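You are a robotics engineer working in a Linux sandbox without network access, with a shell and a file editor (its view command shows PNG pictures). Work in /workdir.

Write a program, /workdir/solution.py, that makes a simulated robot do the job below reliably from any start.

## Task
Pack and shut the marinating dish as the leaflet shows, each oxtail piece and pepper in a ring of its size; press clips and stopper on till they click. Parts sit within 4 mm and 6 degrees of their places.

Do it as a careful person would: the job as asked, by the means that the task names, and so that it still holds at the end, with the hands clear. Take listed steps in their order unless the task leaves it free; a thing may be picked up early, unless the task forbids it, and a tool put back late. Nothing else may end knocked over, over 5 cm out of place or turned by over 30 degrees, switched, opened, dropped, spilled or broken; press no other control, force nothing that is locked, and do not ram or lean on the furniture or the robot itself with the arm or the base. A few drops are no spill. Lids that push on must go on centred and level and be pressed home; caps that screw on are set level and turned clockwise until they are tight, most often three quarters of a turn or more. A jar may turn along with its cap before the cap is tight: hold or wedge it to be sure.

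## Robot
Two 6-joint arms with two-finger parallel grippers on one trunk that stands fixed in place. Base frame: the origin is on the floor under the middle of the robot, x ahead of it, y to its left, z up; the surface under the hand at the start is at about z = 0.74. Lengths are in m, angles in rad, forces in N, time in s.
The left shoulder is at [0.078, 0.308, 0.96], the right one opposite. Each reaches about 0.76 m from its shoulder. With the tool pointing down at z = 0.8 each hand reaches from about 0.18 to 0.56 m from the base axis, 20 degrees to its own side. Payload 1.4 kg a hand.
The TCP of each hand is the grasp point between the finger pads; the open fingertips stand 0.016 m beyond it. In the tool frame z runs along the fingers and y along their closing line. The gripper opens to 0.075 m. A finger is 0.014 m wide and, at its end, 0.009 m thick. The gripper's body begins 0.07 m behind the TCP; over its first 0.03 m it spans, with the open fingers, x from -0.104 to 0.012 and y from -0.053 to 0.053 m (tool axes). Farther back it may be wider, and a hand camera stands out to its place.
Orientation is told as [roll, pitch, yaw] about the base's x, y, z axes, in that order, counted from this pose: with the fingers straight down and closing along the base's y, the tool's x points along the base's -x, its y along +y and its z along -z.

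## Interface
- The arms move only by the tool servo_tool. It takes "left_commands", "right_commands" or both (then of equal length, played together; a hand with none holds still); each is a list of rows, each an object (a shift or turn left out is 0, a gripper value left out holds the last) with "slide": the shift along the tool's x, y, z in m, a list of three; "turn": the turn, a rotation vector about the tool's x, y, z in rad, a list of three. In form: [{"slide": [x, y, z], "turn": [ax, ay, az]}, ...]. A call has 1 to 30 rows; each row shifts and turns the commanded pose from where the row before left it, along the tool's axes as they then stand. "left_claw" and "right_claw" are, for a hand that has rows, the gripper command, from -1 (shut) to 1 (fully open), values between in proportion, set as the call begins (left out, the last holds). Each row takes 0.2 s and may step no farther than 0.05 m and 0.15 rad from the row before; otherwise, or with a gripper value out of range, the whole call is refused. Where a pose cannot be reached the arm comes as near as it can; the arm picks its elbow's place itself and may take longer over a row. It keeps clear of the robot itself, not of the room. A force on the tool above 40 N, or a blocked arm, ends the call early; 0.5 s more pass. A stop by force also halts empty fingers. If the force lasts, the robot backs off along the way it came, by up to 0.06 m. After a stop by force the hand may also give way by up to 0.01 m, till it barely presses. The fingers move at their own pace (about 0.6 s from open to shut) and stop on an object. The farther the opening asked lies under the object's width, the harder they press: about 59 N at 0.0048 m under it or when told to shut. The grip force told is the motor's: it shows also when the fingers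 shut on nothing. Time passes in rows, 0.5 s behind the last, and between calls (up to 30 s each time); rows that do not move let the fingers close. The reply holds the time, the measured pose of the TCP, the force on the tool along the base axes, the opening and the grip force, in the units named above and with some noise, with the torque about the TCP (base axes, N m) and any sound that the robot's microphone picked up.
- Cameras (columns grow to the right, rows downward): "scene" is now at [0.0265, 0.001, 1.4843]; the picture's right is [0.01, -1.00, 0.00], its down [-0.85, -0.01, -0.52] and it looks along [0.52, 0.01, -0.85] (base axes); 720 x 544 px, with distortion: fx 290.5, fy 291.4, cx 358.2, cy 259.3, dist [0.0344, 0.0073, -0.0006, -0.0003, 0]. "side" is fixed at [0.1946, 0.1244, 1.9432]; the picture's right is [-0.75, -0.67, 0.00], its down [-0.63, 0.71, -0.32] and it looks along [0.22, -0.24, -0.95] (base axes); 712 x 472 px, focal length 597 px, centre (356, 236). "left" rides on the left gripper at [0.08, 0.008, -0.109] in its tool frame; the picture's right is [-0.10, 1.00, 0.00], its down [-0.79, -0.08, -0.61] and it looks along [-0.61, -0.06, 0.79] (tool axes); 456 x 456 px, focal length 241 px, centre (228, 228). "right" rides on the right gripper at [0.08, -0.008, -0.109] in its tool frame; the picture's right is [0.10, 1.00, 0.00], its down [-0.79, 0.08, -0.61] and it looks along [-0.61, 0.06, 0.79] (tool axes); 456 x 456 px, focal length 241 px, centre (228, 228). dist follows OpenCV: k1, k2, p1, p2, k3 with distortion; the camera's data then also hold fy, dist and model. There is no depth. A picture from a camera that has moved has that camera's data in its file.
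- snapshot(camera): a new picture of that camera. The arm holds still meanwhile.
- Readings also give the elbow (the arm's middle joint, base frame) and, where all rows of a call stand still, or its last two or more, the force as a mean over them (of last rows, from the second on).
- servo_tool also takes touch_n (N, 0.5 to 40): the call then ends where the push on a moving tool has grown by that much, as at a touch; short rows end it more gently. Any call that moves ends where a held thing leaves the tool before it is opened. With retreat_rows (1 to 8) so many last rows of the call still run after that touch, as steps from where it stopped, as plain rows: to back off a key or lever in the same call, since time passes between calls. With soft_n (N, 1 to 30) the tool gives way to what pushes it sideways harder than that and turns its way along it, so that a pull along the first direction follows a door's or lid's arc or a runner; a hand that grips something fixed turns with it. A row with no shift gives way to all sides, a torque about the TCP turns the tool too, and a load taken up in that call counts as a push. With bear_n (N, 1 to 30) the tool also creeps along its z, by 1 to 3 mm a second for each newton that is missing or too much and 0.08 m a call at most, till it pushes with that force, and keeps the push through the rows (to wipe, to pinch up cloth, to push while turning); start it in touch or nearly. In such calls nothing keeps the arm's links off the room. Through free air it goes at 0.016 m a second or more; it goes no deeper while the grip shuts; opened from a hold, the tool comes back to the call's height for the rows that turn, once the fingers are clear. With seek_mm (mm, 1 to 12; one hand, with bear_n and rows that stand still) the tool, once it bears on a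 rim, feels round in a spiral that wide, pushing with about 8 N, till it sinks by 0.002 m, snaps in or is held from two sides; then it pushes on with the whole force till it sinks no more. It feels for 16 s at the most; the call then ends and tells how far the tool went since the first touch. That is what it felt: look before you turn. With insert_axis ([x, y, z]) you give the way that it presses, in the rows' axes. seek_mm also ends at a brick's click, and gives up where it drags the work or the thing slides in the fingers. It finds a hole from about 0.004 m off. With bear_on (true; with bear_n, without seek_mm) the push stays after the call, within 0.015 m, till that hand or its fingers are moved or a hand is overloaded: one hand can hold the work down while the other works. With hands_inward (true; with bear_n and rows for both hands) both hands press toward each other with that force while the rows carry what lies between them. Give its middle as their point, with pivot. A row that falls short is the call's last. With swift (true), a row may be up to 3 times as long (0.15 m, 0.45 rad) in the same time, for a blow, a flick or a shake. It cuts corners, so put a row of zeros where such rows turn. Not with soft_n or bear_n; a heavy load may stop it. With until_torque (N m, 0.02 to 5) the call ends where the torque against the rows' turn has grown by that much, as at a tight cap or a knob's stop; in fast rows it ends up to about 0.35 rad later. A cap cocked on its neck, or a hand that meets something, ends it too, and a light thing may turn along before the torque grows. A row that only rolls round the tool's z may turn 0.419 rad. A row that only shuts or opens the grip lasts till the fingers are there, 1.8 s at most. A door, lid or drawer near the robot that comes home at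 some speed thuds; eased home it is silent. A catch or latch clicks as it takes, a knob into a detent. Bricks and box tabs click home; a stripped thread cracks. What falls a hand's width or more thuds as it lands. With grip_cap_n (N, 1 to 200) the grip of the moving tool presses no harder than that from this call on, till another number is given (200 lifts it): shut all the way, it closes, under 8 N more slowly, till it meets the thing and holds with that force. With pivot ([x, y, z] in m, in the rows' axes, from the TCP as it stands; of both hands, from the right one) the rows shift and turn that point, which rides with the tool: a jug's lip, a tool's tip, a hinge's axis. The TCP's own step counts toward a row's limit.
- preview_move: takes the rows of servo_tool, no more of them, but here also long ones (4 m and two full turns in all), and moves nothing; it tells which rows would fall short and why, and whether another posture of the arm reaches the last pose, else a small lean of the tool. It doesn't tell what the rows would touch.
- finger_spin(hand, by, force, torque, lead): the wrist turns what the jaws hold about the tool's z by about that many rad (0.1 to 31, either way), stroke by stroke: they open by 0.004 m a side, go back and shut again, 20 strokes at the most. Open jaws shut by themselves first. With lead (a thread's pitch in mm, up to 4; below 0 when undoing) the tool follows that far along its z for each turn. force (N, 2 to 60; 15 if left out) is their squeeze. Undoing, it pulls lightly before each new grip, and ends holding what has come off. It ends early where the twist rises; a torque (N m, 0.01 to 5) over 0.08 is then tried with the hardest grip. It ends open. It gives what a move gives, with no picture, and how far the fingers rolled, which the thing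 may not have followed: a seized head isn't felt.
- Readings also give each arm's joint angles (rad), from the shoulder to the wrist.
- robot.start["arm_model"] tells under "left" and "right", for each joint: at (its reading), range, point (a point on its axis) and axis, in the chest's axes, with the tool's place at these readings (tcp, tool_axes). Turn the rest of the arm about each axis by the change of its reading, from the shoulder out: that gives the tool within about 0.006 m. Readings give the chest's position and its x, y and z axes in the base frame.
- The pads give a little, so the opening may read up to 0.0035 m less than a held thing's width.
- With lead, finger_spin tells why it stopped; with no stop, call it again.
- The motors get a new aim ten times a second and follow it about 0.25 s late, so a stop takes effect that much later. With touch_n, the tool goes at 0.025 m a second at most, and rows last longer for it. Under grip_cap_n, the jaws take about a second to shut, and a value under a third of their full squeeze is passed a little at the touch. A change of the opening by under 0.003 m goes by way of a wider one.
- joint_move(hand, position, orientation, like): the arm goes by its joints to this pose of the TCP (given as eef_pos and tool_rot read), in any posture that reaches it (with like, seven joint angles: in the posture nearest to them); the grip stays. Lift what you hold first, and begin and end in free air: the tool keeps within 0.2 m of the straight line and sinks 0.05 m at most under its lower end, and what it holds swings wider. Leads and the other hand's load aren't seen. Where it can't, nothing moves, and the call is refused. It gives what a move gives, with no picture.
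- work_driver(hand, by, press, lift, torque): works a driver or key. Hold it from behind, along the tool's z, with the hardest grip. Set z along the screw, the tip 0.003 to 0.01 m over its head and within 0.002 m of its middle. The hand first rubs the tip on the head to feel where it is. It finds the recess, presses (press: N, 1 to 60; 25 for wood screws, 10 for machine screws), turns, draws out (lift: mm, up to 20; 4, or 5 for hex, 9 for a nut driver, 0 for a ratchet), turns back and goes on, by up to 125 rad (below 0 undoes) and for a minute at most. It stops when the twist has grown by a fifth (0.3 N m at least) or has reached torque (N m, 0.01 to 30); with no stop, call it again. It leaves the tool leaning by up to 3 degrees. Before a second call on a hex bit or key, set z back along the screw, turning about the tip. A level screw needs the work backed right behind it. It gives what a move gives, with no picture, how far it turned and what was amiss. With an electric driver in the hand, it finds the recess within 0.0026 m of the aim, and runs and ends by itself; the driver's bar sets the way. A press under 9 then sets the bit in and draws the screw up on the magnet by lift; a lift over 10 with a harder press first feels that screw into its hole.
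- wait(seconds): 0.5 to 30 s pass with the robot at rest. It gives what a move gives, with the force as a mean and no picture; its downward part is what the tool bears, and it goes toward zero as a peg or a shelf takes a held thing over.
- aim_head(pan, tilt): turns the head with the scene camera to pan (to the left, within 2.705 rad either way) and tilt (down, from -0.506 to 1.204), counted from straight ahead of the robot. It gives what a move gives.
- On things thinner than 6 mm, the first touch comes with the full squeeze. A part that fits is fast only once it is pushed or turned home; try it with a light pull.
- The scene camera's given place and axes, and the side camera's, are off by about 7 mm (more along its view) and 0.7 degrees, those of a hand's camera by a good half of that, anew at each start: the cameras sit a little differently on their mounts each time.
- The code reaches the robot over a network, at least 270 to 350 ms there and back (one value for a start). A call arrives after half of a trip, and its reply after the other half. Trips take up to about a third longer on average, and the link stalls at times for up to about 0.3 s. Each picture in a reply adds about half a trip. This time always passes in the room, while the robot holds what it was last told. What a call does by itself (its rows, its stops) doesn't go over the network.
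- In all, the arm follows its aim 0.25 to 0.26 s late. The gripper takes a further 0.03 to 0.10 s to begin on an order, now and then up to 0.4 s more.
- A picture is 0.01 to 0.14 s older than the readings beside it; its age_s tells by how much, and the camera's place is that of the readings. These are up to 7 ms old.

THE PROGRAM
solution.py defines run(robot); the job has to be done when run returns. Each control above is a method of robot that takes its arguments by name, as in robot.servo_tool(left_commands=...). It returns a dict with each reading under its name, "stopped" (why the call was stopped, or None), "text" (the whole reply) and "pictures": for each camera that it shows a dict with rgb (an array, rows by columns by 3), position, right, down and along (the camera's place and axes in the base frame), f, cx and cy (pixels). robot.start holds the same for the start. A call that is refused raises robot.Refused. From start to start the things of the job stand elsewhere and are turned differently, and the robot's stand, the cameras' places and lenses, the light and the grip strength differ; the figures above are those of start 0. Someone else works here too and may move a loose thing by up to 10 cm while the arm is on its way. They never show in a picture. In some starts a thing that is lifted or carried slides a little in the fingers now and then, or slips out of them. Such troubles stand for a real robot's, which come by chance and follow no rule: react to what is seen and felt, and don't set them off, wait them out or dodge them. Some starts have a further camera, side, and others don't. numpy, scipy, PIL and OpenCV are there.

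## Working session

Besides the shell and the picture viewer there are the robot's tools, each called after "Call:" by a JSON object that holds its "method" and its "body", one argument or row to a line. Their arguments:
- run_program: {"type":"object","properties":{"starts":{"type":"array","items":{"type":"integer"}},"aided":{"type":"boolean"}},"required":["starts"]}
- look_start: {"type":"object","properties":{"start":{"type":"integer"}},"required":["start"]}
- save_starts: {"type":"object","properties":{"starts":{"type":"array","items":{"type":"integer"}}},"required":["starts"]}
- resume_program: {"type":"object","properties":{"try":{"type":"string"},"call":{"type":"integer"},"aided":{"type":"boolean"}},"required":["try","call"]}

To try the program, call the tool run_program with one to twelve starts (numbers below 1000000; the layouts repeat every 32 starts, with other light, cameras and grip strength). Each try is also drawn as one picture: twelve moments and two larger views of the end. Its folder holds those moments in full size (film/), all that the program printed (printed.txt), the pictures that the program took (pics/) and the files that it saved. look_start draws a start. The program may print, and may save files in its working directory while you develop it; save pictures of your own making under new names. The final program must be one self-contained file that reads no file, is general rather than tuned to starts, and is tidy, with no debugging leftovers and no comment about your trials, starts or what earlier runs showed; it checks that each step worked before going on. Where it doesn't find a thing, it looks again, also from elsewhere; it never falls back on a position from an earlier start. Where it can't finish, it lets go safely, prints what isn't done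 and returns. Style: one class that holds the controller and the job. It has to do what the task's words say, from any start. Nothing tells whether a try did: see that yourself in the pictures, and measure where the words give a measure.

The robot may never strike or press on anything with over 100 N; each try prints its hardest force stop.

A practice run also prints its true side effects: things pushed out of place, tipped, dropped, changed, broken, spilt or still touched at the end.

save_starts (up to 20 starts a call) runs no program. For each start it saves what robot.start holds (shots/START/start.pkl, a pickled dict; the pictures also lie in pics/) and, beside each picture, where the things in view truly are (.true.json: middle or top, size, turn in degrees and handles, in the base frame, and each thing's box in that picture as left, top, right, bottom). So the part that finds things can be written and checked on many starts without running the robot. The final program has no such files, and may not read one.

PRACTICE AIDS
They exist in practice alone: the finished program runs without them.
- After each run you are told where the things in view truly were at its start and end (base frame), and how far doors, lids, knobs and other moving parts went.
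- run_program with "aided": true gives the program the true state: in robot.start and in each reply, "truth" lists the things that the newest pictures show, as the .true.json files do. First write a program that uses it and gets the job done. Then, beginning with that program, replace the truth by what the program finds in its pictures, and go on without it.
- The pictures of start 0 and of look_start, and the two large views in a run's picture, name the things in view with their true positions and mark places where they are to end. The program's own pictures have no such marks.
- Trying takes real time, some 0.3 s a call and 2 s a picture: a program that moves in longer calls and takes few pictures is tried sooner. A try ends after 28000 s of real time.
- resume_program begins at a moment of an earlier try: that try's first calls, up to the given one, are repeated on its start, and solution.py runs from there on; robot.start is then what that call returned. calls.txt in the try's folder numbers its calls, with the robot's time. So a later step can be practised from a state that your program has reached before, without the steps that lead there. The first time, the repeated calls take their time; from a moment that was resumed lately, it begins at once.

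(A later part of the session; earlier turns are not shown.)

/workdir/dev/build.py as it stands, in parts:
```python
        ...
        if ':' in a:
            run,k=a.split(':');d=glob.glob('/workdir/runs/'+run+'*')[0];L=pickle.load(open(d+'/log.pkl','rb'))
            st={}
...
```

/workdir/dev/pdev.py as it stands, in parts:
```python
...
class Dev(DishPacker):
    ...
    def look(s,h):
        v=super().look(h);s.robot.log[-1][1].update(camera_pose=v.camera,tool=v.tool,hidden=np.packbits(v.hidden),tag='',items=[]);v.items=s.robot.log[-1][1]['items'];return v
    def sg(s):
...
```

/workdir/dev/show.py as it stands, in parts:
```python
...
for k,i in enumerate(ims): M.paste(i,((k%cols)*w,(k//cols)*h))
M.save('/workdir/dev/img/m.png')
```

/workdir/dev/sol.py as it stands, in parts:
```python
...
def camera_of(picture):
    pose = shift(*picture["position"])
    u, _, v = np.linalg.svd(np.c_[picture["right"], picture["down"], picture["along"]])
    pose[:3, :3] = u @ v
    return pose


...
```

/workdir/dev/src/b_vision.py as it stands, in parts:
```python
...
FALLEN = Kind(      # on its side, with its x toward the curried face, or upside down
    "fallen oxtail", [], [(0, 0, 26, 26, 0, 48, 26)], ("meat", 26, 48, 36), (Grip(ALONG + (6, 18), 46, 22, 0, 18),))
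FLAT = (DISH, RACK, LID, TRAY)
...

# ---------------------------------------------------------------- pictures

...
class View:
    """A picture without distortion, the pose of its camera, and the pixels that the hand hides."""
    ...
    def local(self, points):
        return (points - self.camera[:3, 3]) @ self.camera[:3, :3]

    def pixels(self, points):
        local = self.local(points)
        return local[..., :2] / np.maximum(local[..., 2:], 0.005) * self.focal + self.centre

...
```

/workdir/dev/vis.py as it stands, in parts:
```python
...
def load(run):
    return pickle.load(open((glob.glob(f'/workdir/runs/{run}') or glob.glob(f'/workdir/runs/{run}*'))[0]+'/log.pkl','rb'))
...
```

```bash
cd /workdir; for r in runs/052_*; do echo == $r; grep -vE "survey|locate|calibrated" $r/notes.txt | cut -c1-175 | head -34; done
```

```text
== runs/052_start161
23 70s TOPPLE large oxtail
23 70s TUMBLE [317.1 62.1 744.0] yaw 139  NONE cpu 0.7
26 77s STATE 6 
27 77s stand_up False
28 77s RESULT 6 
31 93s TOPPLE small oxtail
31 93s TUMBLE [386.9 17.2 744.0] yaw 30  left cost 16.3 face 195 tilt 42 last lean 22 [354.1 280.8 771.3] cpu 0.6
34 105s   lower [36.0] at [0.5 0.0 36.5] F[1.2 -1.2 -0.9] M[0.0 -0.5] lag[-1.2 0.2 -2.8]
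36 109s   lower [13.0 0.0] at [0.7 -0.7 1.2] F[0.3 -0.3 -0.2] M[0.0 0.3] lag[-1.2 1.0 -3.2]
40 119s   lower [24.0] at [0.6 0.8 23.1] F[-0.9 0.3 -0.8] M[-0.1 0.2] lag[-1.2 0.0 0.1]
42 125s    home 2 at [-0.6 -0.7 -0.6] F[-0.3 -0.4 0.4] M[-0.2 0.1] lag[0.7 -0.9 1.6]
49 147s    home 1 at [0.0 -0.3 -0.4] F[0.1 0.4 -0.1] M[0.2 0.2] lag[0.4 -1.0 1.7]
49 147s   touch 10 h 3.7 at [0.0 -0.3 4.3] F[0.1 0.4 -0.1] M[0.2 0.2] lag[0.4 -1.0 1.7]
55 159s STATE 5 sm[357.0 289.0 756.0]y-16t80
59 174s TUMBLE [359.8 309.4 740.0] yaw 0 sm[357.0 289.0 756.0]y-16t80 left cost 15.4 face 345 tilt -8 last lean 54 [364.2 350.1 767.9] cpu 0.9
61 182s   lower [36.0] at [-0.6 0.0 35.0] F[0.1 0.3 0.5] M[0.6 0.4] lag[-1.5 -2.2 -2.0]
63 187s   lower [13.0 0.0] at [-3.0 -3.7 -2.8] F[-3.2 -0.2 -0.3] M[-0.7 0.9] lag[2.2 2.6 -1.8]
64 189s SETBACK the fingers have not got the fallen oxtail
64 189s stand_up None
68 198s STATE 5 sm[355.0 312.0 756.0]y-35t95
72 211s TUMBLE [359.3 324.7 740.0] yaw 0 sm[355.0 312.0 756.0]y-35t95 left cost 35.2 face 0 tilt 30 last lean 30 [351.2 282.7 770.7] cpu 0.9
74 220s   lower [36.0] at [-1.9 1.0 33.9] F[0.2 0.9 0.8] M[-0.3 -0.3] lag[-0.7 -0.7 0.6]
76 224s   lower [13.0 0.0] at [0.2 -0.3 0.5] F[-0.1 0.2 0.2] M[-0.3 0.1] lag[-2.0 -1.1 -1.3]
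77 226s SETBACK the fingers have not got the fallen oxtail
77 226s stand_up None
81 236s STATE 6 sm[351.0 329.0 756.0]y-19t95
81 236s stand_up False
82 236s RESULT 6 sm[351.0 329.0 756.0]y-19t95
82 236s END
== runs/052_start162
22 64s TOPPLE large oxtail
22 64s TUMBLE [276.5 69.7 744.0] yaw 173  left cost 34.2 face 90 tilt 0 last lean 0 [404.0 300.0 772.0] cpu 0.6
24 73s   lower [36.0] at [0.6 -1.7 39.3] F[-0.3 -0.7 0.3] M[-0.1 -0.5] lag[-1.9 -1.0 -2.5]
26 78s   lower [13.0 0.0] at [-1.8 0.5 -1.5] F[-1.1 1.1 -0.1] M[0.1 -0.2] lag[0.2 -0.8 -1.0]
30 88s   lower [24.0] at [-0.7 0.3 24.5] F[-0.4 -0.3 0.1] M[0.4 0.4] lag[-1.1 0.8 -1.4]
32 94s    home 2 at [0.1 0.1 -0.8] F[0.9 -0.5 -0.6] M[0.0 0.0] lag[0.7 0.4 2.9]
42 125s    home 2 at [0.1 0.2 -0.7] F[-0.5 0.1 -1.1] M[-0.3 -0.1] lag[0.3 1.0 2.4]
42 125s   touch 13 h -2.8 at [0.1 0.2 -2.5] F[-0.5 0.1 -1.1] M[-0.3 -0.1] lag[0.3 1.0 2.4]
48 137s STATE 6 
49 137s stand_up False
50 137s RESULT 6 
53 151s TOPPLE small oxtail
53 151s TUMBLE [276.8 147.3 744.0] yaw -169  left cost 31.9 face 180 tilt 8 last lean 8 [322.7 396.4 771.9] cpu 0.6
55 158s   lower [36.0] at [1.9 -0.5 37.2] F[-0.5 -0.4 0.7] M[-0.2 0.1] lag[-1.7 0.3 -0.5]
57 162s   lower [13.0 0.0] at [-1.3 0.3 2.0] F[-0.3 -0.2 0.8] M[0.4 0.0] lag[-1.9 2.3 -2.3]
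58 164s SETBACK the fingers have not got the fallen oxtail
61 173s   !! thud, thud 
62 173s STATE 5 sm[38.0 361.0 21.0]y-10t93
63 173s stand_up False
64 173s RESULT 5 sm[38.0 361.0 21.0]y-10t93
64 173s END
== runs/052_start163
25 75s TOPPLE large oxtail
25 75s TUMBLE [507.6 415.9 740.0] yaw -11  left cost 16.2 face 345 tilt -8 last lean 54 [461.0 400.0 767.9] cpu 0.5
27 82s   lower [36.0] at [-2.8 -1.5 29.1] F[-1.3 -0.4 0.6] M[0.0 0.3] lag[-1.3 2.2 -0.3]
29 86s   lower [13.0 0.0] at [0.8 0.3 2.1] F[-1.2 -0.2 0.7] M[0.0 -0.1] lag[-0.5 0.7 -2.5]
33 96s   lower [24.0] at [2.1 1.5 28.8] F[-0.2 -0.5 0.1] M[0.1 0.4] lag[1.0 0.6 1.8]
34 99s    home 1 at [-1.3 -0.2 -3.1] F[-1.5 -0.6 0.9] M[-0.4 0.7] lag[2.3 0.9 4.8]
42 124s    home 1 at [0.1 0.2 0.6] F[1.3 -0.5 -2.0] M[0.2 -0.2] lag[2.3 0.7 4.1]
42 124s   touch 10 h 1.7 at [0.1 0.2 3.2] F[1.3 -0.5 -2.0] M[0.2 -0.2] lag[2.3 0.7 4.1]
47 133s STATE 5 la[446.0 386.0 761.0]y56t91
50 146s TUMBLE [460.3 399.8 740.0] yaw 145 la[446.0 386.0 761.0]y56t91 left cost 8.0 face 180 tilt 48 last lean 30 [466.7 400.8 770.7] cpu 0.7
52 153s   lower [36.0] at [0.5 2.0 37.2] F[-0.1 0.3 0.7] M[0.3 0.1] lag[-2.0 -0.6 -1.9]
54 157s   lower [13.0 0.0] at [-1.7 -0.7 -1.7] F[-0.6 -0.2 0.3] M[-0.3 0.1] lag[0.1 -0.6 -0.4]
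58 170s   lower [24.0] at [1.3 0.7 29.2] F[-0.7 -0.2 0.0] M[0.2 0.2] lag[-0.3 -0.4 1.5]
59 173s    home 1 at [-0.9 -0.0 -2.6] F[0.6 0.5 -0.3] M[0.5 0.2] lag[0.5 -0.4 4.1]
70 206s    home 3 at [-0.1 0.1 -0.3] F[0.9 -0.7 -0.5] M[-0.1 0.2] lag[0.3 0.1 4.4]
70 206s   touch 13 h -1.5 at [-0.1 0.1 -0.7] F[0.9 -0.7 -0.5] M[-0.1 0.2] lag[0.3 0.1 4.4]
72 210s stand_up True
75 216s STATE 6 
76 216s stand_up False
77 216s RESULT 6 
81 234s TOPPLE small oxtail
81 234s TUMBLE [345.9 -2.4 740.0] yaw 79  left cost 35.9 face 270 tilt 30 last lean 30 [367.0 508.0 770.7] cpu 0.6
83 243s   lower [36.0] at [-0.1 0.1 35.1] F[0.8 -0.4 0.2] M[0.0 -0.2] lag[-2.5 1.4 -2.6]
85 247s   lower [13.0 0.0] at [-0.5 0.1 -0.5] F[-1.0 0.4 0.2] M[0.1 -0.1] lag[-2.3 1.7 -3.1]
86 249s SETBACK the fingers have not got the fallen oxtail
89 259s   !! thud 
90 259s STATE 5 sm[167.0 426.0 14.0]y-48t93
91 259s stand_up False
92 259s RESULT 5 sm[167.0 426.0 14.0]y-48t93
92 259s END
== runs/052_start164
24 70s TOPPLE large oxtail
24 70s TUMBLE [401.5 132.0 744.0] yaw 174  left cost 33.3 face 180 tilt 0 last lean 0 [468.0 284.0 772.0] cpu 0.5
26 78s   lower [36.0] at [-0.3 -0.2 36.4] F[-0.7 0.3 0.2] M[0.0 0.4] lag[-0.5 0.4 -3.7]
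28 82s   lower [13.0 0.0] at [-0.0 -0.0 0.3] F[-1.1 0.7 0.3] M[-0.1 0.4] lag[-0.1 0.5 -3.8]
32 93s   lower [24.0] at [0.0 0.4 23.9] F[-0.6 -0.1 -0.6] M[-0.1 0.1] lag[0.8 -1.2 -1.7]
34 99s    home 2 at [0.7 0.5 -0.3] F[1.5 -0.1 -0.4] M[-0.1 -0.1] lag[1.2 -0.8 2.8]
42 123s    home 1 at [-0.6 -0.5 -0.0] F[0.6 -0.9 -2.1] M[-0.3 0.0] lag[2.3 0.1 2.7]
42 123s   touch 11 h 0.0 at [-0.6 -0.5 1.0] F[0.6 -0.9 -2.1] M[-0.3 0.0] lag[2.3 0.1 2.7]
47 132s STATE 6 
48 132s stand_up False
49 132s RESULT 6 
52 149s TOPPLE small oxtail
52 149s TUMBLE [402.2 -20.3 744.0] yaw -134  NONE cpu 0.5
55 157s STATE 6 
56 157s stand_up False
57 157s RESULT 6 
57 157s END
== runs/052_start165
22 61s TOPPLE large oxtail
22 61s TUMBLE [280.7 279.6 744.0] yaw 15  left cost 14.9 face 0 tilt -8 last lean 54 [347.9 444.0 767.9] cpu 0.5
24 70s   lower [36.0] at [1.0 -0.6 36.5] F[0.2 -0.2 0.4] M[-0.1 0.3] lag[-0.4 1.2 -2.0]
26 74s   lower [13.0 0.0] at [-0.2 0.3 -0.3] F[-0.2 -0.6 0.1] M[0.4 0.4] lag[-0.9 0.4 -1.9]
30 84s   lower [24.0] at [-1.6 -0.3 23.8] F[-0.2 -0.4 0.1] M[-0.3 0.3] lag[2.5 2.2 2.5]
31 87s    home 1 at [-0.6 -0.1 -1.4] F[0.6 -0.1 -0.8] M[0.4 0.0] lag[3.1 2.3 3.9]
39 111s    home 3 at [-0.4 0.5 -0.2] F[-0.1 -0.2 -0.8] M[0.0 0.3] lag[3.6 2.2 3.4]
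39 111s   touch 10 h 7.0 at [-0.4 0.5 7.8] F[-0.1 -0.2 -0.8] M[0.0 0.3] lag[3.6 2.2 3.4]
44 120s STATE 5 la[350.0 438.0 766.0]y92t93
47 131s TUMBLE [335.4 444.3 740.0] yaw -175 la[350.0 438.0 766.0]y92t93 left cost 7.8 face 180 tilt 48 last lean 30 [449.5 416.3 770.7] cpu 0.6
49 138s   lower [36.0] at [0.6 1.5 38.4] F[-0.1 -0.2 0.5] M[-0.2 0.4] lag[-0.7 -0.7 -1.2]
51 142s   lower [13.0 0.0] at [-0.7 0.5 1.0] F[0.8 0.3 0.3] M[0.2 0.1] lag[-0.0 -0.4 -1.4]
55 154s   lower [24.0] at [1.2 1.1 28.8] F[0.1 -0.5 0.1] M[-0.1 0.4] lag[2.1 -1.4 -1.1]
57 160s    home 2 at [0.5 0.6 0.4] F[0.2 -0.7 -1.1] M[0.1 0.3] lag[2.0 -0.4 2.1]
62 175s    home 1 at [-0.4 -0.0 0.0] F[-0.2 -0.4 -0.2] M[0.2 0.3] lag[2.6 -0.1 2.2]
62 175s   touch 8 h 9.9 at [-0.4 -0.0 10.9] F[-0.2 -0.4 -0.2] M[0.2 0.3] lag[2.6 -0.1 2.2]
64 178s stand_up True
67 184s STATE 6 
68 184s stand_up False
69 184s RESULT 6 
72 198s TOPPLE small oxtail
72 198s TUMBLE [346.9 127.2 744.0] yaw -145  left cost 19.7 face 195 tilt 30 last lean 30 [407.5 456.5 770.7] cpu 0.6
74 205s   lower [36.0] at [-1.9 -0.6 35.5] F[0.0 0.8 0.2] M[0.3 0.3] lag[2.7 0.1 -3.6]
76 209s   lower [13.0 0.0] at [-1.3 -0.0 -0.6] F[0.0 0.2 0.5] M[-0.2 0.1] lag[1.5 1.7 -3.0]
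80 220s   lower [24.0] at [-0.5 0.3 24.0] F[-2.7 -0.3 0.5] M[-0.3 0.1] lag[0.2 2.4 -2.3]
84 232s    home 4 at [1.2 -0.9 2.0] F[-2.1 0.0 0.0] M[-0.2 -0.2] lag[0.2 1.4 -0.4]
88 244s    home 1 at [-0.1 -0.3 0.2] F[-0.3 0.5 -1.2] M[-0.2 -0.2] lag[1.2 1.0 0.9]
88 244s   touch 9 h 13.9 at [-0.1 -0.3 15.1] F[-0.3 0.5 -1.2] M[-0.2 -0.2] lag[1.2 1.0 0.9]
93 254s STATE 5 sm[404.0 434.0 757.0]y-132t90
96 265s TUMBLE [383.3 440.9 740.0] yaw 0 sm[404.0 434.0 757.0]y-132t90 left cost 32.7 face 90 tilt 0 last lean 0 [308.0 444.0 772.0] cpu 0.8
98 273s   lower [36.0] at [-1.2 -0.3 34.5] F[-1.3 -1.0 1.1] M[-0.3 0.2] lag[1.3 0.7 -3.8]
100 277s   lower [13.0 0.0] at [3.1 2.0 2.9] F[-0.2 1.3 1.9] M[-0.6 -0.8] lag[-3.4 -1.9 -7.7]
104 288s   lower [24.0] at [1.1 0.5 28.2] F[-0.2 0.1 0.3] M[-0.5 0.4] lag[1.8 0.5 -4.2]
105 292s    home 1 at [-0.6 -0.3 -2.7] F[-1.5 -0.3 -0.8] M[0.2 0.0] lag[2.3 0.8 -1.5]
== runs/052_start166
22 66s TOPPLE large oxtail
22 66s TUMBLE [359.8 128.2 744.0] yaw -155  NONE cpu 0.5
25 73s STATE 6 
26 73s stand_up False
27 73s RESULT 6 
30 89s TOPPLE small oxtail
30 89s TUMBLE [281.9 42.3 744.0] yaw 7  NONE cpu 0.5
33 96s STATE 6 
34 96s stand_up False
35 96s RESULT 6 
35 96s END
```

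```bash
cd /workdir/dev; sed -i 's/(Grip(ALONG + (6, 18), 46, 22, 0, 18),))/(Grip(ALONG + (6, 18), 46, 22, 0, 18),),\n    force=25)/' src/b_vision.py; python build.py; cat > /tmp/g.py <<'E'
exec(open('sol.py').read());exec(open('wrap.py').read())
import pickle,glob,sys
for d,a,b in (('052_start162',56,62),('052_start165',103,120)):
    L=pickle.load(open(f'/workdir/runs/{d}/log.pkl','rb'))
    print(d,[(k,round(L[k][2].get('left_finger_gap',0)*1000),round(L[k][2].get('left_finger_force',0))) for k in range(a,b)])
E
PYTHONPATH=.:$PYTHONPATH python /tmp/g.py
cat > /tmp/fv.py <<'E'
exec(open('sol.py').read());exec(open('wrap.py').read())
import pickle,glob,sys
tiles=[]
for d in sum((sorted(glob.glob('/workdir/runs/'+g)) for g in sys.argv[1:]),[]):
    L=pickle.load(open(d+'/log.pkl','rb'));last=None
    for k,(n,kw,r) in enumerate(L):
        for cam,p in (r.get('pictures') or {}).items():
            for t in r.get('truth') or []:
                if 'oxtail' in t['name'] and t['tilt']>20 and t['centre'][2]>.7 and k:
                    key=(cam,tuple(t['centre']))
                    if key==last: continue
                    last=key;im=cv2.imdecode(p['rgb'],1);C=kw.get('camera_pose') if cam!='scene' else camera_of(p)
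                    v=View(dict(p,rgb=im),C);c=v.pixels(np.array(t['centre']));s=int(0.06*v.focal/v.local(np.array(t['centre']))[2])
                    if s<5 or not(0<c[0]<im.shape[1] and 0<c[1]<im.shape[0]): continue
                    R,G,B=v.hues;red=R-2*G+B
                    m=(np.dstack([(red>.09)&(R-B>.12)&(B-G>-.16)&(G>.5),(red<-.08)&(G-B>.2)&(R>G),B*0])*255).astype(np.uint8)
                    f=lambda a:cv2.resize(cv2.getRectSubPix(a,(2*s,2*s),tuple(c)),(170,170),interpolation=cv2.INTER_CUBIC)
                    crop=np.vstack([f(v.rgb),f(m)]).copy();cv2.putText(crop,f'{d[-3:]}:{k} {cam[:2]} t{t["tilt"]}',(3,185),0,.5,(255,255,255));tiles.append(crop[...,::-1])
tiles=tiles[:24];tiles+=[tiles[0]*0]*(-len(tiles)%8)
cv2.imwrite('img/m.png',np.vstack([np.hstack(tiles[i:i+8]) for i in range(0,len(tiles),8)]))
E
PYTHONPATH=.:$PYTHONPATH python /tmp/fv.py '052_*'
```

```text
052_start162 [(56, 72, 0), (57, 72, 0), (58, 26, 57), (59, 26, 57), (60, 0, 0), (61, 34, 0)]
052_start165 [(103, 36, 46), (104, 36, 46), (105, 36, 46), (106, 36, 46), (107, 36, 46), (108, 36, 46), (109, 36, 47), (110, 36, 46), (111, 36, 46), (112, 36, 46), (113, 36, 46), (114, 47, 0), (115, 47, 0), (116, 47, 0), (117, 47, 0), (118, 0, 0), (119, 0, 0)]
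```

View /workdir/dev/img/m.png

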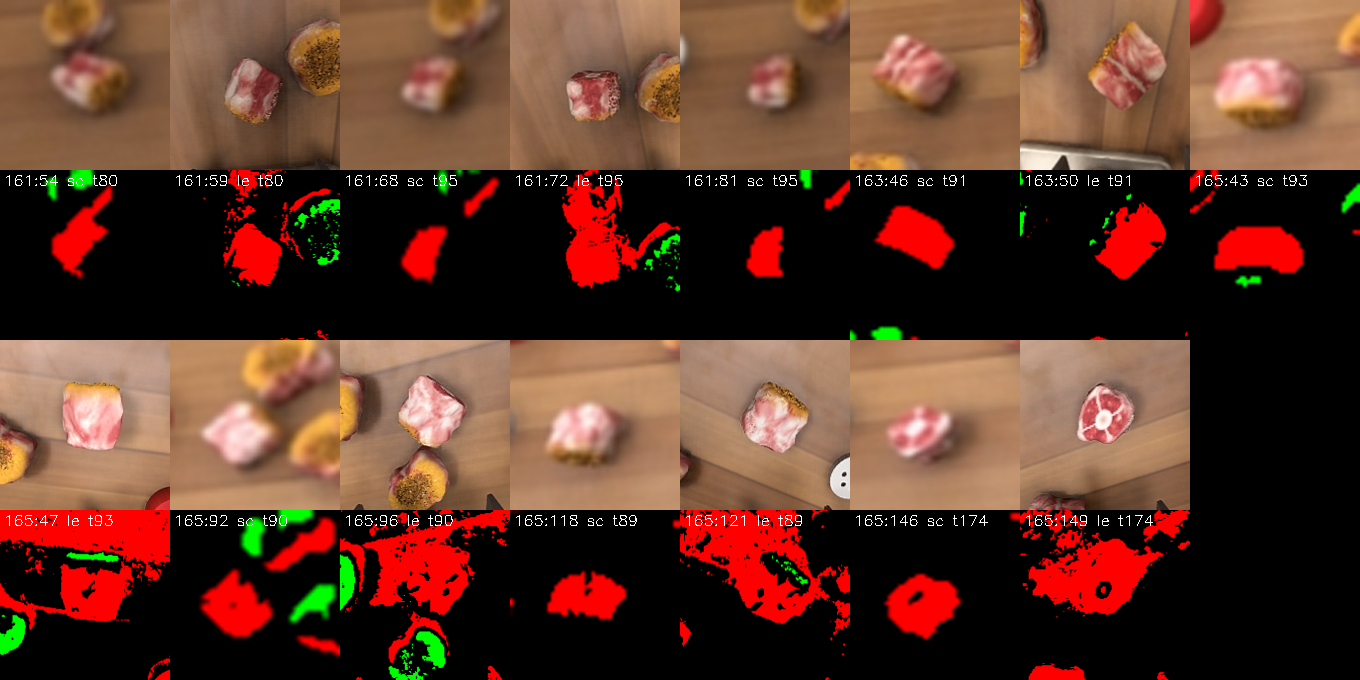

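```bash
cd /workdir/dev; ls; wc -l src/*; diff -rq src src_v13; ls -t ../runs | head
```

```text
__pycache__
b1.py
b2.py
b3.py
b4.py
b5.py
b6.py
b7.py
base.py
build.py
c1.py
c2.py
cal007.pkl
carve.py
chk.py
d1.py
d2.py
dishobs.pkl
dv.py
e1.py
e2.py
e3.py
e4.py
e5.py
ed.py
f1.txt
f2.txt
f3.py
f4.py
f5.py
f6.py
f7.py
f_a.txt
f_b.txt
feas.py
feas2.py
feas3.py
final_v13.py
foodobs.pkl
fr.py
g1.py
g2.py
g3.py
g4.py
g5.py
g6.py
geo.pkl
geo.py
geo2.pkl
geo2.py
h1.py
h2.py
img
k1.py
k2.py
k3.py
k4.py
kin0.py
lag.py
lagdata.pkl
meet.pkl
mont.py
nofood.py
ox1.py
ox2.py
ox3.py
ox4.py
ox_large.pkl
ox_small.pkl
oxfit.pkl
oxviews.pkl
p1.py
p10.py
p11.py
p12.py
p2.py
p20.py
p21.py
p22.py
p23.py
p3.py
p4.py
p5.py
p6.py
p7.py
p8.py
p8.txt
p9.py
pat.py
pbase.py
pdev.py
r1.py
rackcams.pkl
replay.py
scenes.pkl
show.py
sights.pkl
sm.sh
sol.py
src
src_v1
src_v10
src_v11
src_v12
src_v13
src_v2
src_v3
src_v4
src_v5
src_v6
src_v7
src_v8
src_v9
sv.py
t1.py
t10.py
t11.py
t12.py
t13.py
t14.py
t15.py
t16.py
t17.py
t18.py
t19.py
t2.py
t20.py
t21.py
t22.py
t23.py
t24.py
t25.py
t26.py
t27.py
t28.py
t29.py
t3.py
t30.py
t4.py
t5.py
t6.py
t7.py
t8.py
t9.py
tab.py
top.py
tr.py
vis.py
wrap.py
x1.py
   173 src/a_geom.py
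   464 src/b_vision.py
   508 src/c_robot.py
   276 src/d_survey.py
   825 src/e_job.py
    72 src/feas0.py
  2318 total
Files src/b_vision.py and src_v13/b_vision.py differ
Files src/d_survey.py and src_v13/d_survey.py differ
Files src/e_job.py and src_v13/e_job.py differ
052_start165
052_start163
052_start161
052_start162
052_start164
052_start166
051_start1009
051_start1007
051_start1000
051_start1008
```

```bash
cd /workdir/dev; for f in a_geom b_vision c_robot d_survey e_job; do diff -u src_v13/$f.py src/$f.py; done
```

```text
--- src_v13/b_vision.py	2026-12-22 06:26:31.675752885 +0000
+++ src/b_vision.py	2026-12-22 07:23:31.396175574 +0000
@@ -133,6 +133,9 @@
 STOPPER = Kind(
     "stopper", [("red", 0.15, [lathe((11, 12.5), (11, 25)), lathe((5.5, 0), (5.5, 12.5))])],
     [(0, 0, 11, 11, 0, 25, 11)], ("red", 18, 26, 21), (Grip(ANY, 22, 22),), ANY, 0.0)
+FALLEN = Kind(      # on its side, with its x toward the curried face, or upside down
+    "fallen oxtail", [], [(0, 0, 26, 26, 0, 48, 26)], ("meat", 26, 48, 36), (Grip(ALONG + (6, 18), 46, 22, 0, 18),),
+    force=25)
 FLAT = (DISH, RACK, LID, TRAY)
 OXTAIL = (SMALL, LARGE)
 FOOD = (PEPPER,) + OXTAIL
@@ -214,7 +217,8 @@
         tests = {"teal": (g - r - 0.3, b - r - 0.25, 0.2 + g - b), "blue": (b - g - 0.24,),
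                  "red": (r - 2 * g + b - 0.65, 0.22 + b - g), "orange": (r - 1.5 * g - 0.28, g - b - 0.22),
                  "curry": (g - b - 0.46, np.maximum(r - g - 0.2, self.smooth[..., 0] / 250 - 1), 0.45 + 1.5 * g - r),
-                 "grey": (grey,),
+                 "meat": (r - 2 * g + b - 0.09, r - b - 0.12, 0.16 + b - g, g - 0.5),
+                 "coat": (2 * g - r - b - 0.08, g - b - 0.2, r - g), "grey": (grey,),
                  "white": (grey, self.smooth[..., 2] / wood[2] - 1.5),
                  "wood": (-grey, 0.62 + b - g, g - b - 0.1, 0.75 + g - r, r - g, self.smooth[..., 0] / wood[0] - 0.45)}
         pixels = self.pixels(CHART + (0, 0, height))
@@ -268,6 +272,21 @@
     return sorted(found, key=lambda entry: entry[0])
 
 
+def lying(view, guess):
+    """The pose of a fallen piece in a picture from above; None if there is none, or if its curry is up."""
+    meat, coat, curry = (view.chart(colour, guess[2, 3] + 0.032) for colour in ("meat", "coat", "curry"))
+    near = np.linalg.norm(CHART[..., :2] - guess[:2, 3], axis=-1) < 0.05
+    whole = cv2.morphologyEx((meat | coat) & near, cv2.MORPH_CLOSE, np.ones((5, 5)))
+    hulls = [cv2.convexHull(contour) for contour in contours(whole)]
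+    whole = cv2.fillConvexPoly(0 * whole, max(hulls, key=cv2.contourArea), 1) > 0 if hulls else whole > 0
+    if whole.sum() * CELL ** 2 < 0.025 ** 2 or curry[whole].mean() > 0.5:
+        return None
+    middle, yaws = CHART[whole].mean(0), np.arange(72) * 5 * DEG
+    along = (CHART[whole & (coat > 0)] - middle)[:, :2] @ np.array([np.cos(yaws), np.sin(yaws)])
+    yaw = yaws[(along.mean(0) - 2 * along.std(0)).argmax()] if len(along) > 5 else 0.0
+    return upright(*middle[:2], guess[2, 3], yaw)
+
+
 def table_edge(view, dish):
     """The x of the table's near edge: before the dish, the picture turns from floor to brighter and redder wood."""
     cells = CHART[np.abs(CHART[:, 0, 1] - dish[1, 3] - 0.1) < 0.4][:, CHART[0, :, 0] < max(dish[0, 3] - 0.08, 0.12)]
--- src_v13/d_survey.py	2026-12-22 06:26:31.675945722 +0000
+++ src/d_survey.py	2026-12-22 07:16:09.671650183 +0000
@@ -140,16 +140,32 @@
             self.find_dish(view)
         for kinds in ((PEPPER,), OXTAIL, (CLIP,), (STOPPER,)):
             self.restock(view, kinds)
+        if first:       # what looks like raw meat before a hand has touched anything is not a fallen piece
+            self.ghosts += self.spot(self.remainder(view), (FALLEN,))
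         if self.things:
             span = np.vstack([apply(thing.pose, thing.hull()) for thing in self.things])[:, 1]
             self.flanks = [Block(shift(0.6, y, TABLE), np.array([0.42, 0.3, 0.11]))
                            for y in (max(span.max(), 0.3) + 0.42, min(span.min(), -0.5) - 0.42)]
         return view
 
+    def trusted(self):
+        """The things that stand on their feet, and that no hand has looked for in vain."""
+        return [thing for thing in self.things
+                if thing.seat or thing.kind is not FALLEN and not self.doubts((thing.kind,), thing.pose)]
+
+    def remainder(self, view):
+        """The picture without the small things that are accounted for."""
+        view = copy.copy(view)
+        view.hidden = view.hidden.copy()
+        for thing in self.trusted():
+            if thing.kind not in FLAT:
+                view.hide(apply(thing.pose, thing.hull()))
+        return view
+
     def scan(self, kinds):
         """Go over the table with the hands' cameras till all things of these kinds are found."""
         def missing():
-            return len(self.all(*kinds)) < sum(COUNT[kind] for kind in kinds)
+            return len(self.all(*kinds, FALLEN)) < sum(COUNT[kind] for kind in kinds)
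 
         if missing():
             self.survey()
--- src_v13/e_job.py	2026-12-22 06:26:31.675979690 +0000
+++ src/e_job.py	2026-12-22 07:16:09.672088607 +0000
@@ -147,6 +147,23 @@
                 best = replace(drag, cost=cost + drag.cost / 2)
         return best
 
+    def tumbling(self, view, piece):
+        """The carry that rolls a fallen piece over, or else takes it to where there is room, and its last pose."""
+        taking = {key: cost for key, cost in self.options(piece, piece.pose).items() if self.arms[key[0]].calibrated}
+        hands, best = [(hand, cost.min()) for (hand, _), cost in taking.items()], (Carry(np.inf), None)
+        for site, _, crowded in self.resting_places(view, piece, hands, hands) if hands else []:
+            leaving = self.options(piece, site.pose())
+            for hand, grip, facing in ((*key, k) for key in taking if key in leaving for k in key[1].turns):
+                rolled = (TILTS - TILTS[:, None]) * round(math.cos(YAWS[facing]))
+                cost = np.where(np.eye(len(TILTS)), 30, np.inf)
+                cost = np.where(rolled > 55 * DEG, ((90 * DEG - rolled) / (12 * DEG)) ** 2, cost)
+                cost += taking[hand, grip][facing, :, None] + leaving[hand, grip].min(0)
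+                least, (i, j) = cost.min() + 3 * crowded + 3 * bool(facing % 6), divmod(cost.argmin(), len(TILTS))
+                if least < best[0].cost:
+                    last = site.pose() @ grip.tool(YAWS[leaving[hand, grip][:, j].argmin()], TILTS[j])
+                    best = Carry(least, piece, site, hand, grip, YAWS[facing], TILTS[i]), last
+        return best
+
     def urgent(self, thing):
         """A clip between the dish and the trunk comes first: once others are on, a slide of the dish undoes them."""
         hemmed_in = thing.pose[0, 3] < 0.26 and 0 < self.one(DISH).distance(thing.pose) < 0.07
@@ -505,8 +522,45 @@
         self.stand(thing, seat)
         return self.release(hand)
 
+    def tumble(self, view, piece):
+        """Take a fallen piece by its flanks, roll the hand and set it down; False if no hand gets at it."""
+        carry, last = self.tumbling(view, piece)
+        if last is None:
+            return False
+        hand, tool = carry.hand, piece.pose @ carry.grasp()
+        gap, _ = self.opening(carry, tool)
+        self.park(OTHER[hand])
+        self.travel(hand, self.above(hand, tool, gap, self.rise(piece.pose), [piece]), gap)
+        self.close_on(carry, tool, gap, np.linalg.inv(carry.grasp()))
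+        self.lift(hand, self.rise(piece.pose))
+        self.travel(hand, shift(z=HOVER) @ last)
+        self.touch_down(hand, last, 0.022)
+        self.stand(piece, carry.site.pose())
+        self.release(hand)
+        return True
+
+    def stand_up(self):
+        """While a piece of oxtail is missing or in doubt, look for a fallen one and turn it; False if none is."""
+        def complete():
+            return sum(thing.kind in OXTAIL for thing in self.trusted()) == COUNT[SMALL] + COUNT[LARGE]
+
+        view = self.survey() if self.all(FALLEN) or not complete() else None
+        self.things = [thing for thing in self.things if thing.kind is not FALLEN]
+        for piece in [] if complete() else self.spot(self.remainder(view), (FALLEN,)):
+            if not self.doubts((FALLEN,), piece.pose):
+                close_up = self.go_and_look(self.nearest_hand(piece.pose), apply(piece.pose, piece.hull()))
+                if (pose := lying(self.remainder(close_up), piece.pose)) is not None:
+                    piece.pose, trusted = pose, self.trusted()
+                    self.things = [t for t in self.things if t in trusted or apart(t.pose, pose) > 0.04] + [piece]
+                    return self.tumble(view, piece)
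+                self.ghosts.append(piece)
+        return False
+
     # ------------------------------------------------------------ checking
 
+    def nearest_hand(self, pose):
+        return min(SIDE, key=lambda hand: (not self.arms[hand].calibrated, apart(pose, shift(*SHOULDER[hand]))))
+
     def host_in_view(self, hand, host, view=None, near=None, points=None):
         """A picture of the host and its pose in it; if the given picture will not do, others are taken."""
         views = []
@@ -588,7 +642,7 @@
     def inspect(self, things, closely=False):
         """Look whether these things are all still on their seats; those that are not count as loose again."""
         host = things[0].seat.host
-        hand = min(SIDE, key=lambda hand: (not self.arms[hand].calibrated, apart(host.pose, shift(*SHOULDER[hand]))))
+        hand = self.nearest_hand(host.pose)
         self.park(OTHER[hand])
         view, dish_pose = self.host_in_view(hand, host.seat.host) if host.kind is RACK else (None, None)
         if view:        # the rack creeps a little as it is packed
@@ -613,7 +667,7 @@
         off = apart(thing.pose, seat.pose())
         if self.finishing and thing.kind in FOOD and off < 5 * MM:
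             off = self.astray(thing)
-        if not min(2.55 + 0.15 * thing.tries, 3.5) * MM < off < 5 * MM:
+        if not min(2.3 + 0.15 * thing.tries, 3.3) * MM < off < 5 * MM:
             return off < 5 * MM
         return thing.tries > 7 or not np.isfinite(self.direct(thing, seat, self.options(thing, thing.pose)).cost)
 
@@ -717,6 +771,8 @@
         kind, host, offsets, depth = self.to_do()[0]
         if kind is LID and not self.covered() and self.touch_up():
             return True
+        if kind in OXTAIL and self.stand_up():
+            return True
         self.scan(OXTAIL if kind in OXTAIL else (kind,))
         if not self.loose(kind):
             raise Setback("a " + kind.name + " is not to be seen", *self.loose(*OXTAIL))
```

```bash
cd /workdir/dev; cat /tmp/fv.py; sed -n 150,300p src/b_vision.py; cat p23.py
```

```text
exec(open('sol.py').read());exec(open('wrap.py').read())
import pickle,glob,sys
tiles=[]
for d in sum((sorted(glob.glob('/workdir/runs/'+g)) for g in sys.argv[1:]),[]):
    L=pickle.load(open(d+'/log.pkl','rb'));last=None
    for k,(n,kw,r) in enumerate(L):
        for cam,p in (r.get('pictures') or {}).items():
            for t in r.get('truth') or []:
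                if 'oxtail' in t['name'] and t['tilt']>20 and t['centre'][2]>.7 and k:
                    key=(cam,tuple(t['centre']))
                    if key==last: continue
                    last=key;im=cv2.imdecode(p['rgb'],1);C=kw.get('camera_pose') if cam!='scene' else camera_of(p)
                    v=View(dict(p,rgb=im),C);c=v.pixels(np.array(t['centre']));s=int(0.06*v.focal/v.local(np.array(t['centre']))[2])
                    if s<5 or not(0<c[0]<im.shape[1] and 0<c[1]<im.shape[0]): continue
                    R,G,B=v.hues;red=R-2*G+B
                    m=(np.dstack([(red>.09)&(R-B>.12)&(B-G>-.16)&(G>.5),(red<-.08)&(G-B>.2)&(R>G),B*0])*255).astype(np.uint8)
                    f=lambda a:cv2.resize(cv2.getRectSubPix(a,(2*s,2*s),tuple(c)),(170,170),interpolation=cv2.INTER_CUBIC)
                    crop=np.vstack([f(v.rgb),f(m)]).copy();cv2.putText(crop,f'{d[-3:]}:{k} {cam[:2]} t{t["tilt"]}',(3,185),0,.5,(255,255,255));tiles.append(crop[...,::-1])
tiles=tiles[:24];tiles+=[tiles[0]*0]*(-len(tiles)%8)
cv2.imwrite('img/m.png',np.vstack([np.hstack(tiles[i:i+8]) for i in range(0,len(tiles),8)]))
          (STOPPER, LID, [shift(z=21.5 * MM)], 12.5 * MM)]
RINGS = [seat for kind, _, seats, _ in STEPS if kind in FOOD for seat in seats]
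COUNT = {DISH: 1, TRAY: 1, **{kind: len(seats) for kind, _, seats, _ in STEPS}}


# ---------------------------------------------------------------- pictures

CELL = 0.002
NEAREST = 0.03
CHART = np.dstack(np.meshgrid(np.arange(0.1, 1.0, CELL), np.arange(-0.9, 0.9, CELL), 0.0))


class View:
    """A picture without distortion, the pose of its camera, and the pixels that the hand hides."""

    def __init__(self, picture, camera):
        self.camera, self.focal = camera, picture["f"]
        self.rgb = picture["rgb"]
        self.centre = np.array([picture["cx"], picture["cy"]]) - 0.5
        if "dist" in picture:
            lens = np.array([[self.focal, 0, self.centre[0]], [0, picture["fy"], self.centre[1]], [0, 0, 1]])
            ideal = lens.copy()
            ideal[1, 1] = self.focal
            self.rgb = cv2.undistort(self.rgb, lens, np.asarray(picture["dist"]), None, ideal)
        self.smooth = cv2.GaussianBlur(self.rgb.astype(np.float32), (0, 0), 0.6) + 6
        self.hues = np.moveaxis(3 * self.smooth / self.smooth.sum(-1, keepdims=True), -1, 0)
        self.hidden = np.ones(self.rgb.shape[:2], np.uint8)
        self.hidden[3:-3, 3:-3] = 0
        self.maps = {}

    def local(self, points):
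        return (points - self.camera[:3, 3]) @ self.camera[:3, :3]

    def pixels(self, points):
        local = self.local(points)
        return local[..., :2] / np.maximum(local[..., 2:], 0.005) * self.focal + self.centre

    def on_level(self, pixels, height):
        pixels = np.asarray(pixels, float)
        rays = np.insert((np.atleast_2d(pixels) - self.centre) / self.focal, 2, 1.0, axis=1) @ self.camera[:3, :3].T
        points = self.camera[:3, 3] + rays * (height - self.camera[2, 3]) / np.minimum(rays[:, 2:], -0.02)
        return points.reshape(pixels.shape[:-1] + (3,))

    def hide(self, points):
        """Mark the pixels that the hull of these points covers."""
        hull = cv2.convexHull(np.clip(self.pixels(points), -4000, 4000).astype(np.int32))
        cv2.fillConvexPoly(self.hidden, hull, 1)
        cv2.polylines(self.hidden, [hull], True, 1, 3)

    def shows(self, pixels):
        col, row = (np.clip(np.rint(pixels[..., k]), 0, self.hidden.shape[1 - k] - 1).astype(int) for k in (0, 1))
        return self.hidden[row, col] == 0

    def colour(self, name):
        """How much of that colour each pixel has, whatever its brightness."""
        if name not in self.maps:
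            r, g, b = self.hues
            self.maps[name] = {"teal": (g + b) / 2 - r, "glass": np.minimum(b - r, 0.1), "blue": np.maximum(b - g, 0),
                               "red": r - 2 * g + b, "orange": np.maximum(r - 1.5 * g, 0), "curry": g - b,
                               "shade": -np.log(self.smooth[..., 1])}[name]
        return self.maps[name]

    def chart(self, name, height):
        """From above, the cells of CHART at that height which have that colour and no other."""
        r, g, b = self.hues
        wood = np.median(self.smooth[(r - b > 0.45) & (g > b)], 0)
        grey = np.minimum(0.55 - np.abs(r - b) / (3 * (wood[0] - wood[2]) / wood.sum()), 0.25 - np.abs(r - g))
        tests = {"teal": (g - r - 0.3, b - r - 0.25, 0.2 + g - b), "blue": (b - g - 0.24,),
                 "red": (r - 2 * g + b - 0.65, 0.22 + b - g), "orange": (r - 1.5 * g - 0.28, g - b - 0.22),
                 "curry": (g - b - 0.46, np.maximum(r - g - 0.2, self.smooth[..., 0] / 250 - 1), 0.45 + 1.5 * g - r),
                 "meat": (r - 2 * g + b - 0.09, r - b - 0.12, 0.16 + b - g, g - 0.5),
                 "coat": (2 * g - r - b - 0.08, g - b - 0.2, r - g), "grey": (grey,),
                 "white": (grey, self.smooth[..., 2] / wood[2] - 1.5),
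                 "wood": (-grey, 0.62 + b - g, g - b - 0.1, 0.75 + g - r, r - g, self.smooth[..., 0] / wood[0] - 0.45)}
        pixels = self.pixels(CHART + (0, 0, height))
        return ((sample(np.minimum.reduce(tests[name]), pixels) > 0) & self.shows(pixels)).astype(np.uint8)

    def holes(self):
        """The middles of the small spots that are not teal and have teal all round."""
        if "holes" not in self.maps:
            teal = self.smooth[..., 1:].mean(-1) - self.smooth[..., 0]
            around = cv2.morphologyEx(teal, cv2.MORPH_CLOSE, cv2.getStructuringElement(cv2.MORPH_ELLIPSE, (19, 19)))
            depth = (around - teal) / np.maximum(around, 15) * (around > 15)
            _, labels, stats, _ = cv2.connectedComponentsWithStats((depth > 0.38).astype(np.uint8))
            spots = []
            for label, (x, y, w, h, area) in enumerate(stats):
                inside = min(x, y) > 0 and x + w < depth.shape[1] and y + h < depth.shape[0]
                if label and 4 <= area <= 260 and max(w, h) <= 20 and area >= 0.5 * w * h and inside:
                    window = np.s_[y - 1:y + h + 1, x - 1:x + w + 1]
                    near = cv2.dilate((labels[window] == label).astype(np.uint8), np.ones((3, 3)))
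                    m = cv2.moments(np.clip((depth[window] - 0.15) / 0.45, 0, 1) * near)
                    if depth[window].max() > 0.6:
                        spots.append((x - 1 + m["m10"] / m["m00"], y - 1 + m["m01"] / m["m00"]))
            self.maps["holes"] = np.array(spots).reshape(-1, 2)
        return self.maps["holes"]


def sample(image, pixels):
    flat = pixels.reshape(-1, pixels.shape[-2], 2).astype(np.float32)
    return cv2.remap(image, flat, None, cv2.INTER_LINEAR, borderMode=cv2.BORDER_REPLICATE).reshape(pixels.shape[:-1])


def contours(cells):
    return cv2.findContours(cells, cv2.RETR_EXTERNAL, cv2.CHAIN_APPROX_SIMPLE)[0]


def patches(kind, view, foot):
    """Where patches lie that could be this part, standing at that height: (how unlike, size, pose), best first."""
    colour, height, length, width = kind.patch
    cells = view.chart(colour, foot + height * MM)
    disc = cv2.getStructuringElement(cv2.MORPH_ELLIPSE, (9, 9) if colour in ("teal", "white") else (3, 3))
    cells = cv2.morphologyEx(cells, cv2.MORPH_CLOSE, np.ones((3, 3)))
    cv2.drawContours(cells, contours(cells), -1, 1, cv2.FILLED)
    found = []
    for contour in contours(cv2.morphologyEx(cells, cv2.MORPH_OPEN, disc)):
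        m = cv2.moments(cv2.convexHull(contour))
        if m["m00"] > 4:
            spread, axes = np.linalg.eigh(np.array([[m["mu20"], m["mu11"]], [m["mu11"], m["mu02"]]]) / m["m00"])
            sides = np.sqrt(spread[::-1]) * (3.5 if length > 100 else 4) * CELL + CELL
            unlike = np.linalg.norm(np.log(sides / (length * MM, width * MM)))
            x, y = CHART[0, 0, :2] + np.array([m["m10"], m["m01"]]) / m["m00"] * CELL
            found.append((unlike, math.sqrt(sides.prod()), upright(x, y, foot, math.atan2(axes[1, 1], axes[0, 1]))))
    return sorted(found, key=lambda entry: entry[0])


def lying(view, guess):
    """The pose of a fallen piece in a picture from above; None if there is none, or if its curry is up."""
    meat, coat, curry = (view.chart(colour, guess[2, 3] + 0.032) for colour in ("meat", "coat", "curry"))
    near = np.linalg.norm(CHART[..., :2] - guess[:2, 3], axis=-1) < 0.05
    whole = cv2.morphologyEx((meat | coat) & near, cv2.MORPH_CLOSE, np.ones((5, 5)))
    hulls = [cv2.convexHull(contour) for contour in contours(whole)]
    whole = cv2.fillConvexPoly(0 * whole, max(hulls, key=cv2.contourArea), 1) > 0 if hulls else whole > 0
    if whole.sum() * CELL ** 2 < 0.025 ** 2 or curry[whole].mean() > 0.5:
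        return None
    middle, yaws = CHART[whole].mean(0), np.arange(72) * 5 * DEG
    along = (CHART[whole & (coat > 0)] - middle)[:, :2] @ np.array([np.cos(yaws), np.sin(yaws)])
    yaw = yaws[(along.mean(0) - 2 * along.std(0)).argmax()] if len(along) > 5 else 0.0
    return upright(*middle[:2], guess[2, 3], yaw)


def table_edge(view, dish):
    """The x of the table's near edge: before the dish, the picture turns from floor to brighter and redder wood."""
    cells = CHART[np.abs(CHART[:, 0, 1] - dish[1, 3] - 0.1) < 0.4][:, CHART[0, :, 0] < max(dish[0, 3] - 0.08, 0.12)]
    woody = 3 * np.log(view.smooth[..., 0]) - 2 * np.log(view.smooth[..., 2])
    woody = sample(woody, view.pixels(cells + (0, 0, TABLE)))
    return cells[0, np.median(woody[:, 4:] - woody[:, :-4], 0).argmax() + 2, 0]


def leaflet_feet(view):
    """The middles of the lower edges of the leaflets: long edges with the table before them and paper behind."""
    grey = view.chart("grey", TABLE).astype(np.float32)
def probe(s):
    s.survey();s.calibrate('left')
    rng=np.random.default_rng(int(abs(s.state['left_eef_pos'][0])*1e6))
    def body(kind):
        view=s.survey();c=s.loose(kind);t=c[rng.integers(len(c))]
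        s.look_closely(s.go_and_look('left',apply(t.pose,t.hull())),t)
        s.things.remove(t);p=Thing(FALLEN,upright(*t.pose[:3,3],rng.uniform(0,6.28)))
        s.things.append(p);s.note("TOPPLE",t.kind.name)
        places=DishPacker.resting_places
        def some(*a):
            P=places(s,*a);P=[q for q in P if (q[0].pose()[2,3]<TABLE+.002)==wood] or P;return [P[i] for i in rng.permutation(len(P))[:4]]
        wood=rng.random()<.7;s.resting_places=some
        try: s.tumble(view,p)
        finally: del s.resting_places;s.survey()
        return True
    for kind in (LARGE,SMALL):
        s.attempt(s.let_go,lambda: body(kind))
        for k in range(3):
            r=s.attempt(s.let_go,s.survey,lambda: s.note('STATE',len(s.all(*OXTAIL)),s.ox()),s.stand_up);s.note('stand_up',r)
            if r is False: break
        s.survey();s.note('RESULT',len(s.all(*OXTAIL)),s.ox())
Dev.probe=probe
```

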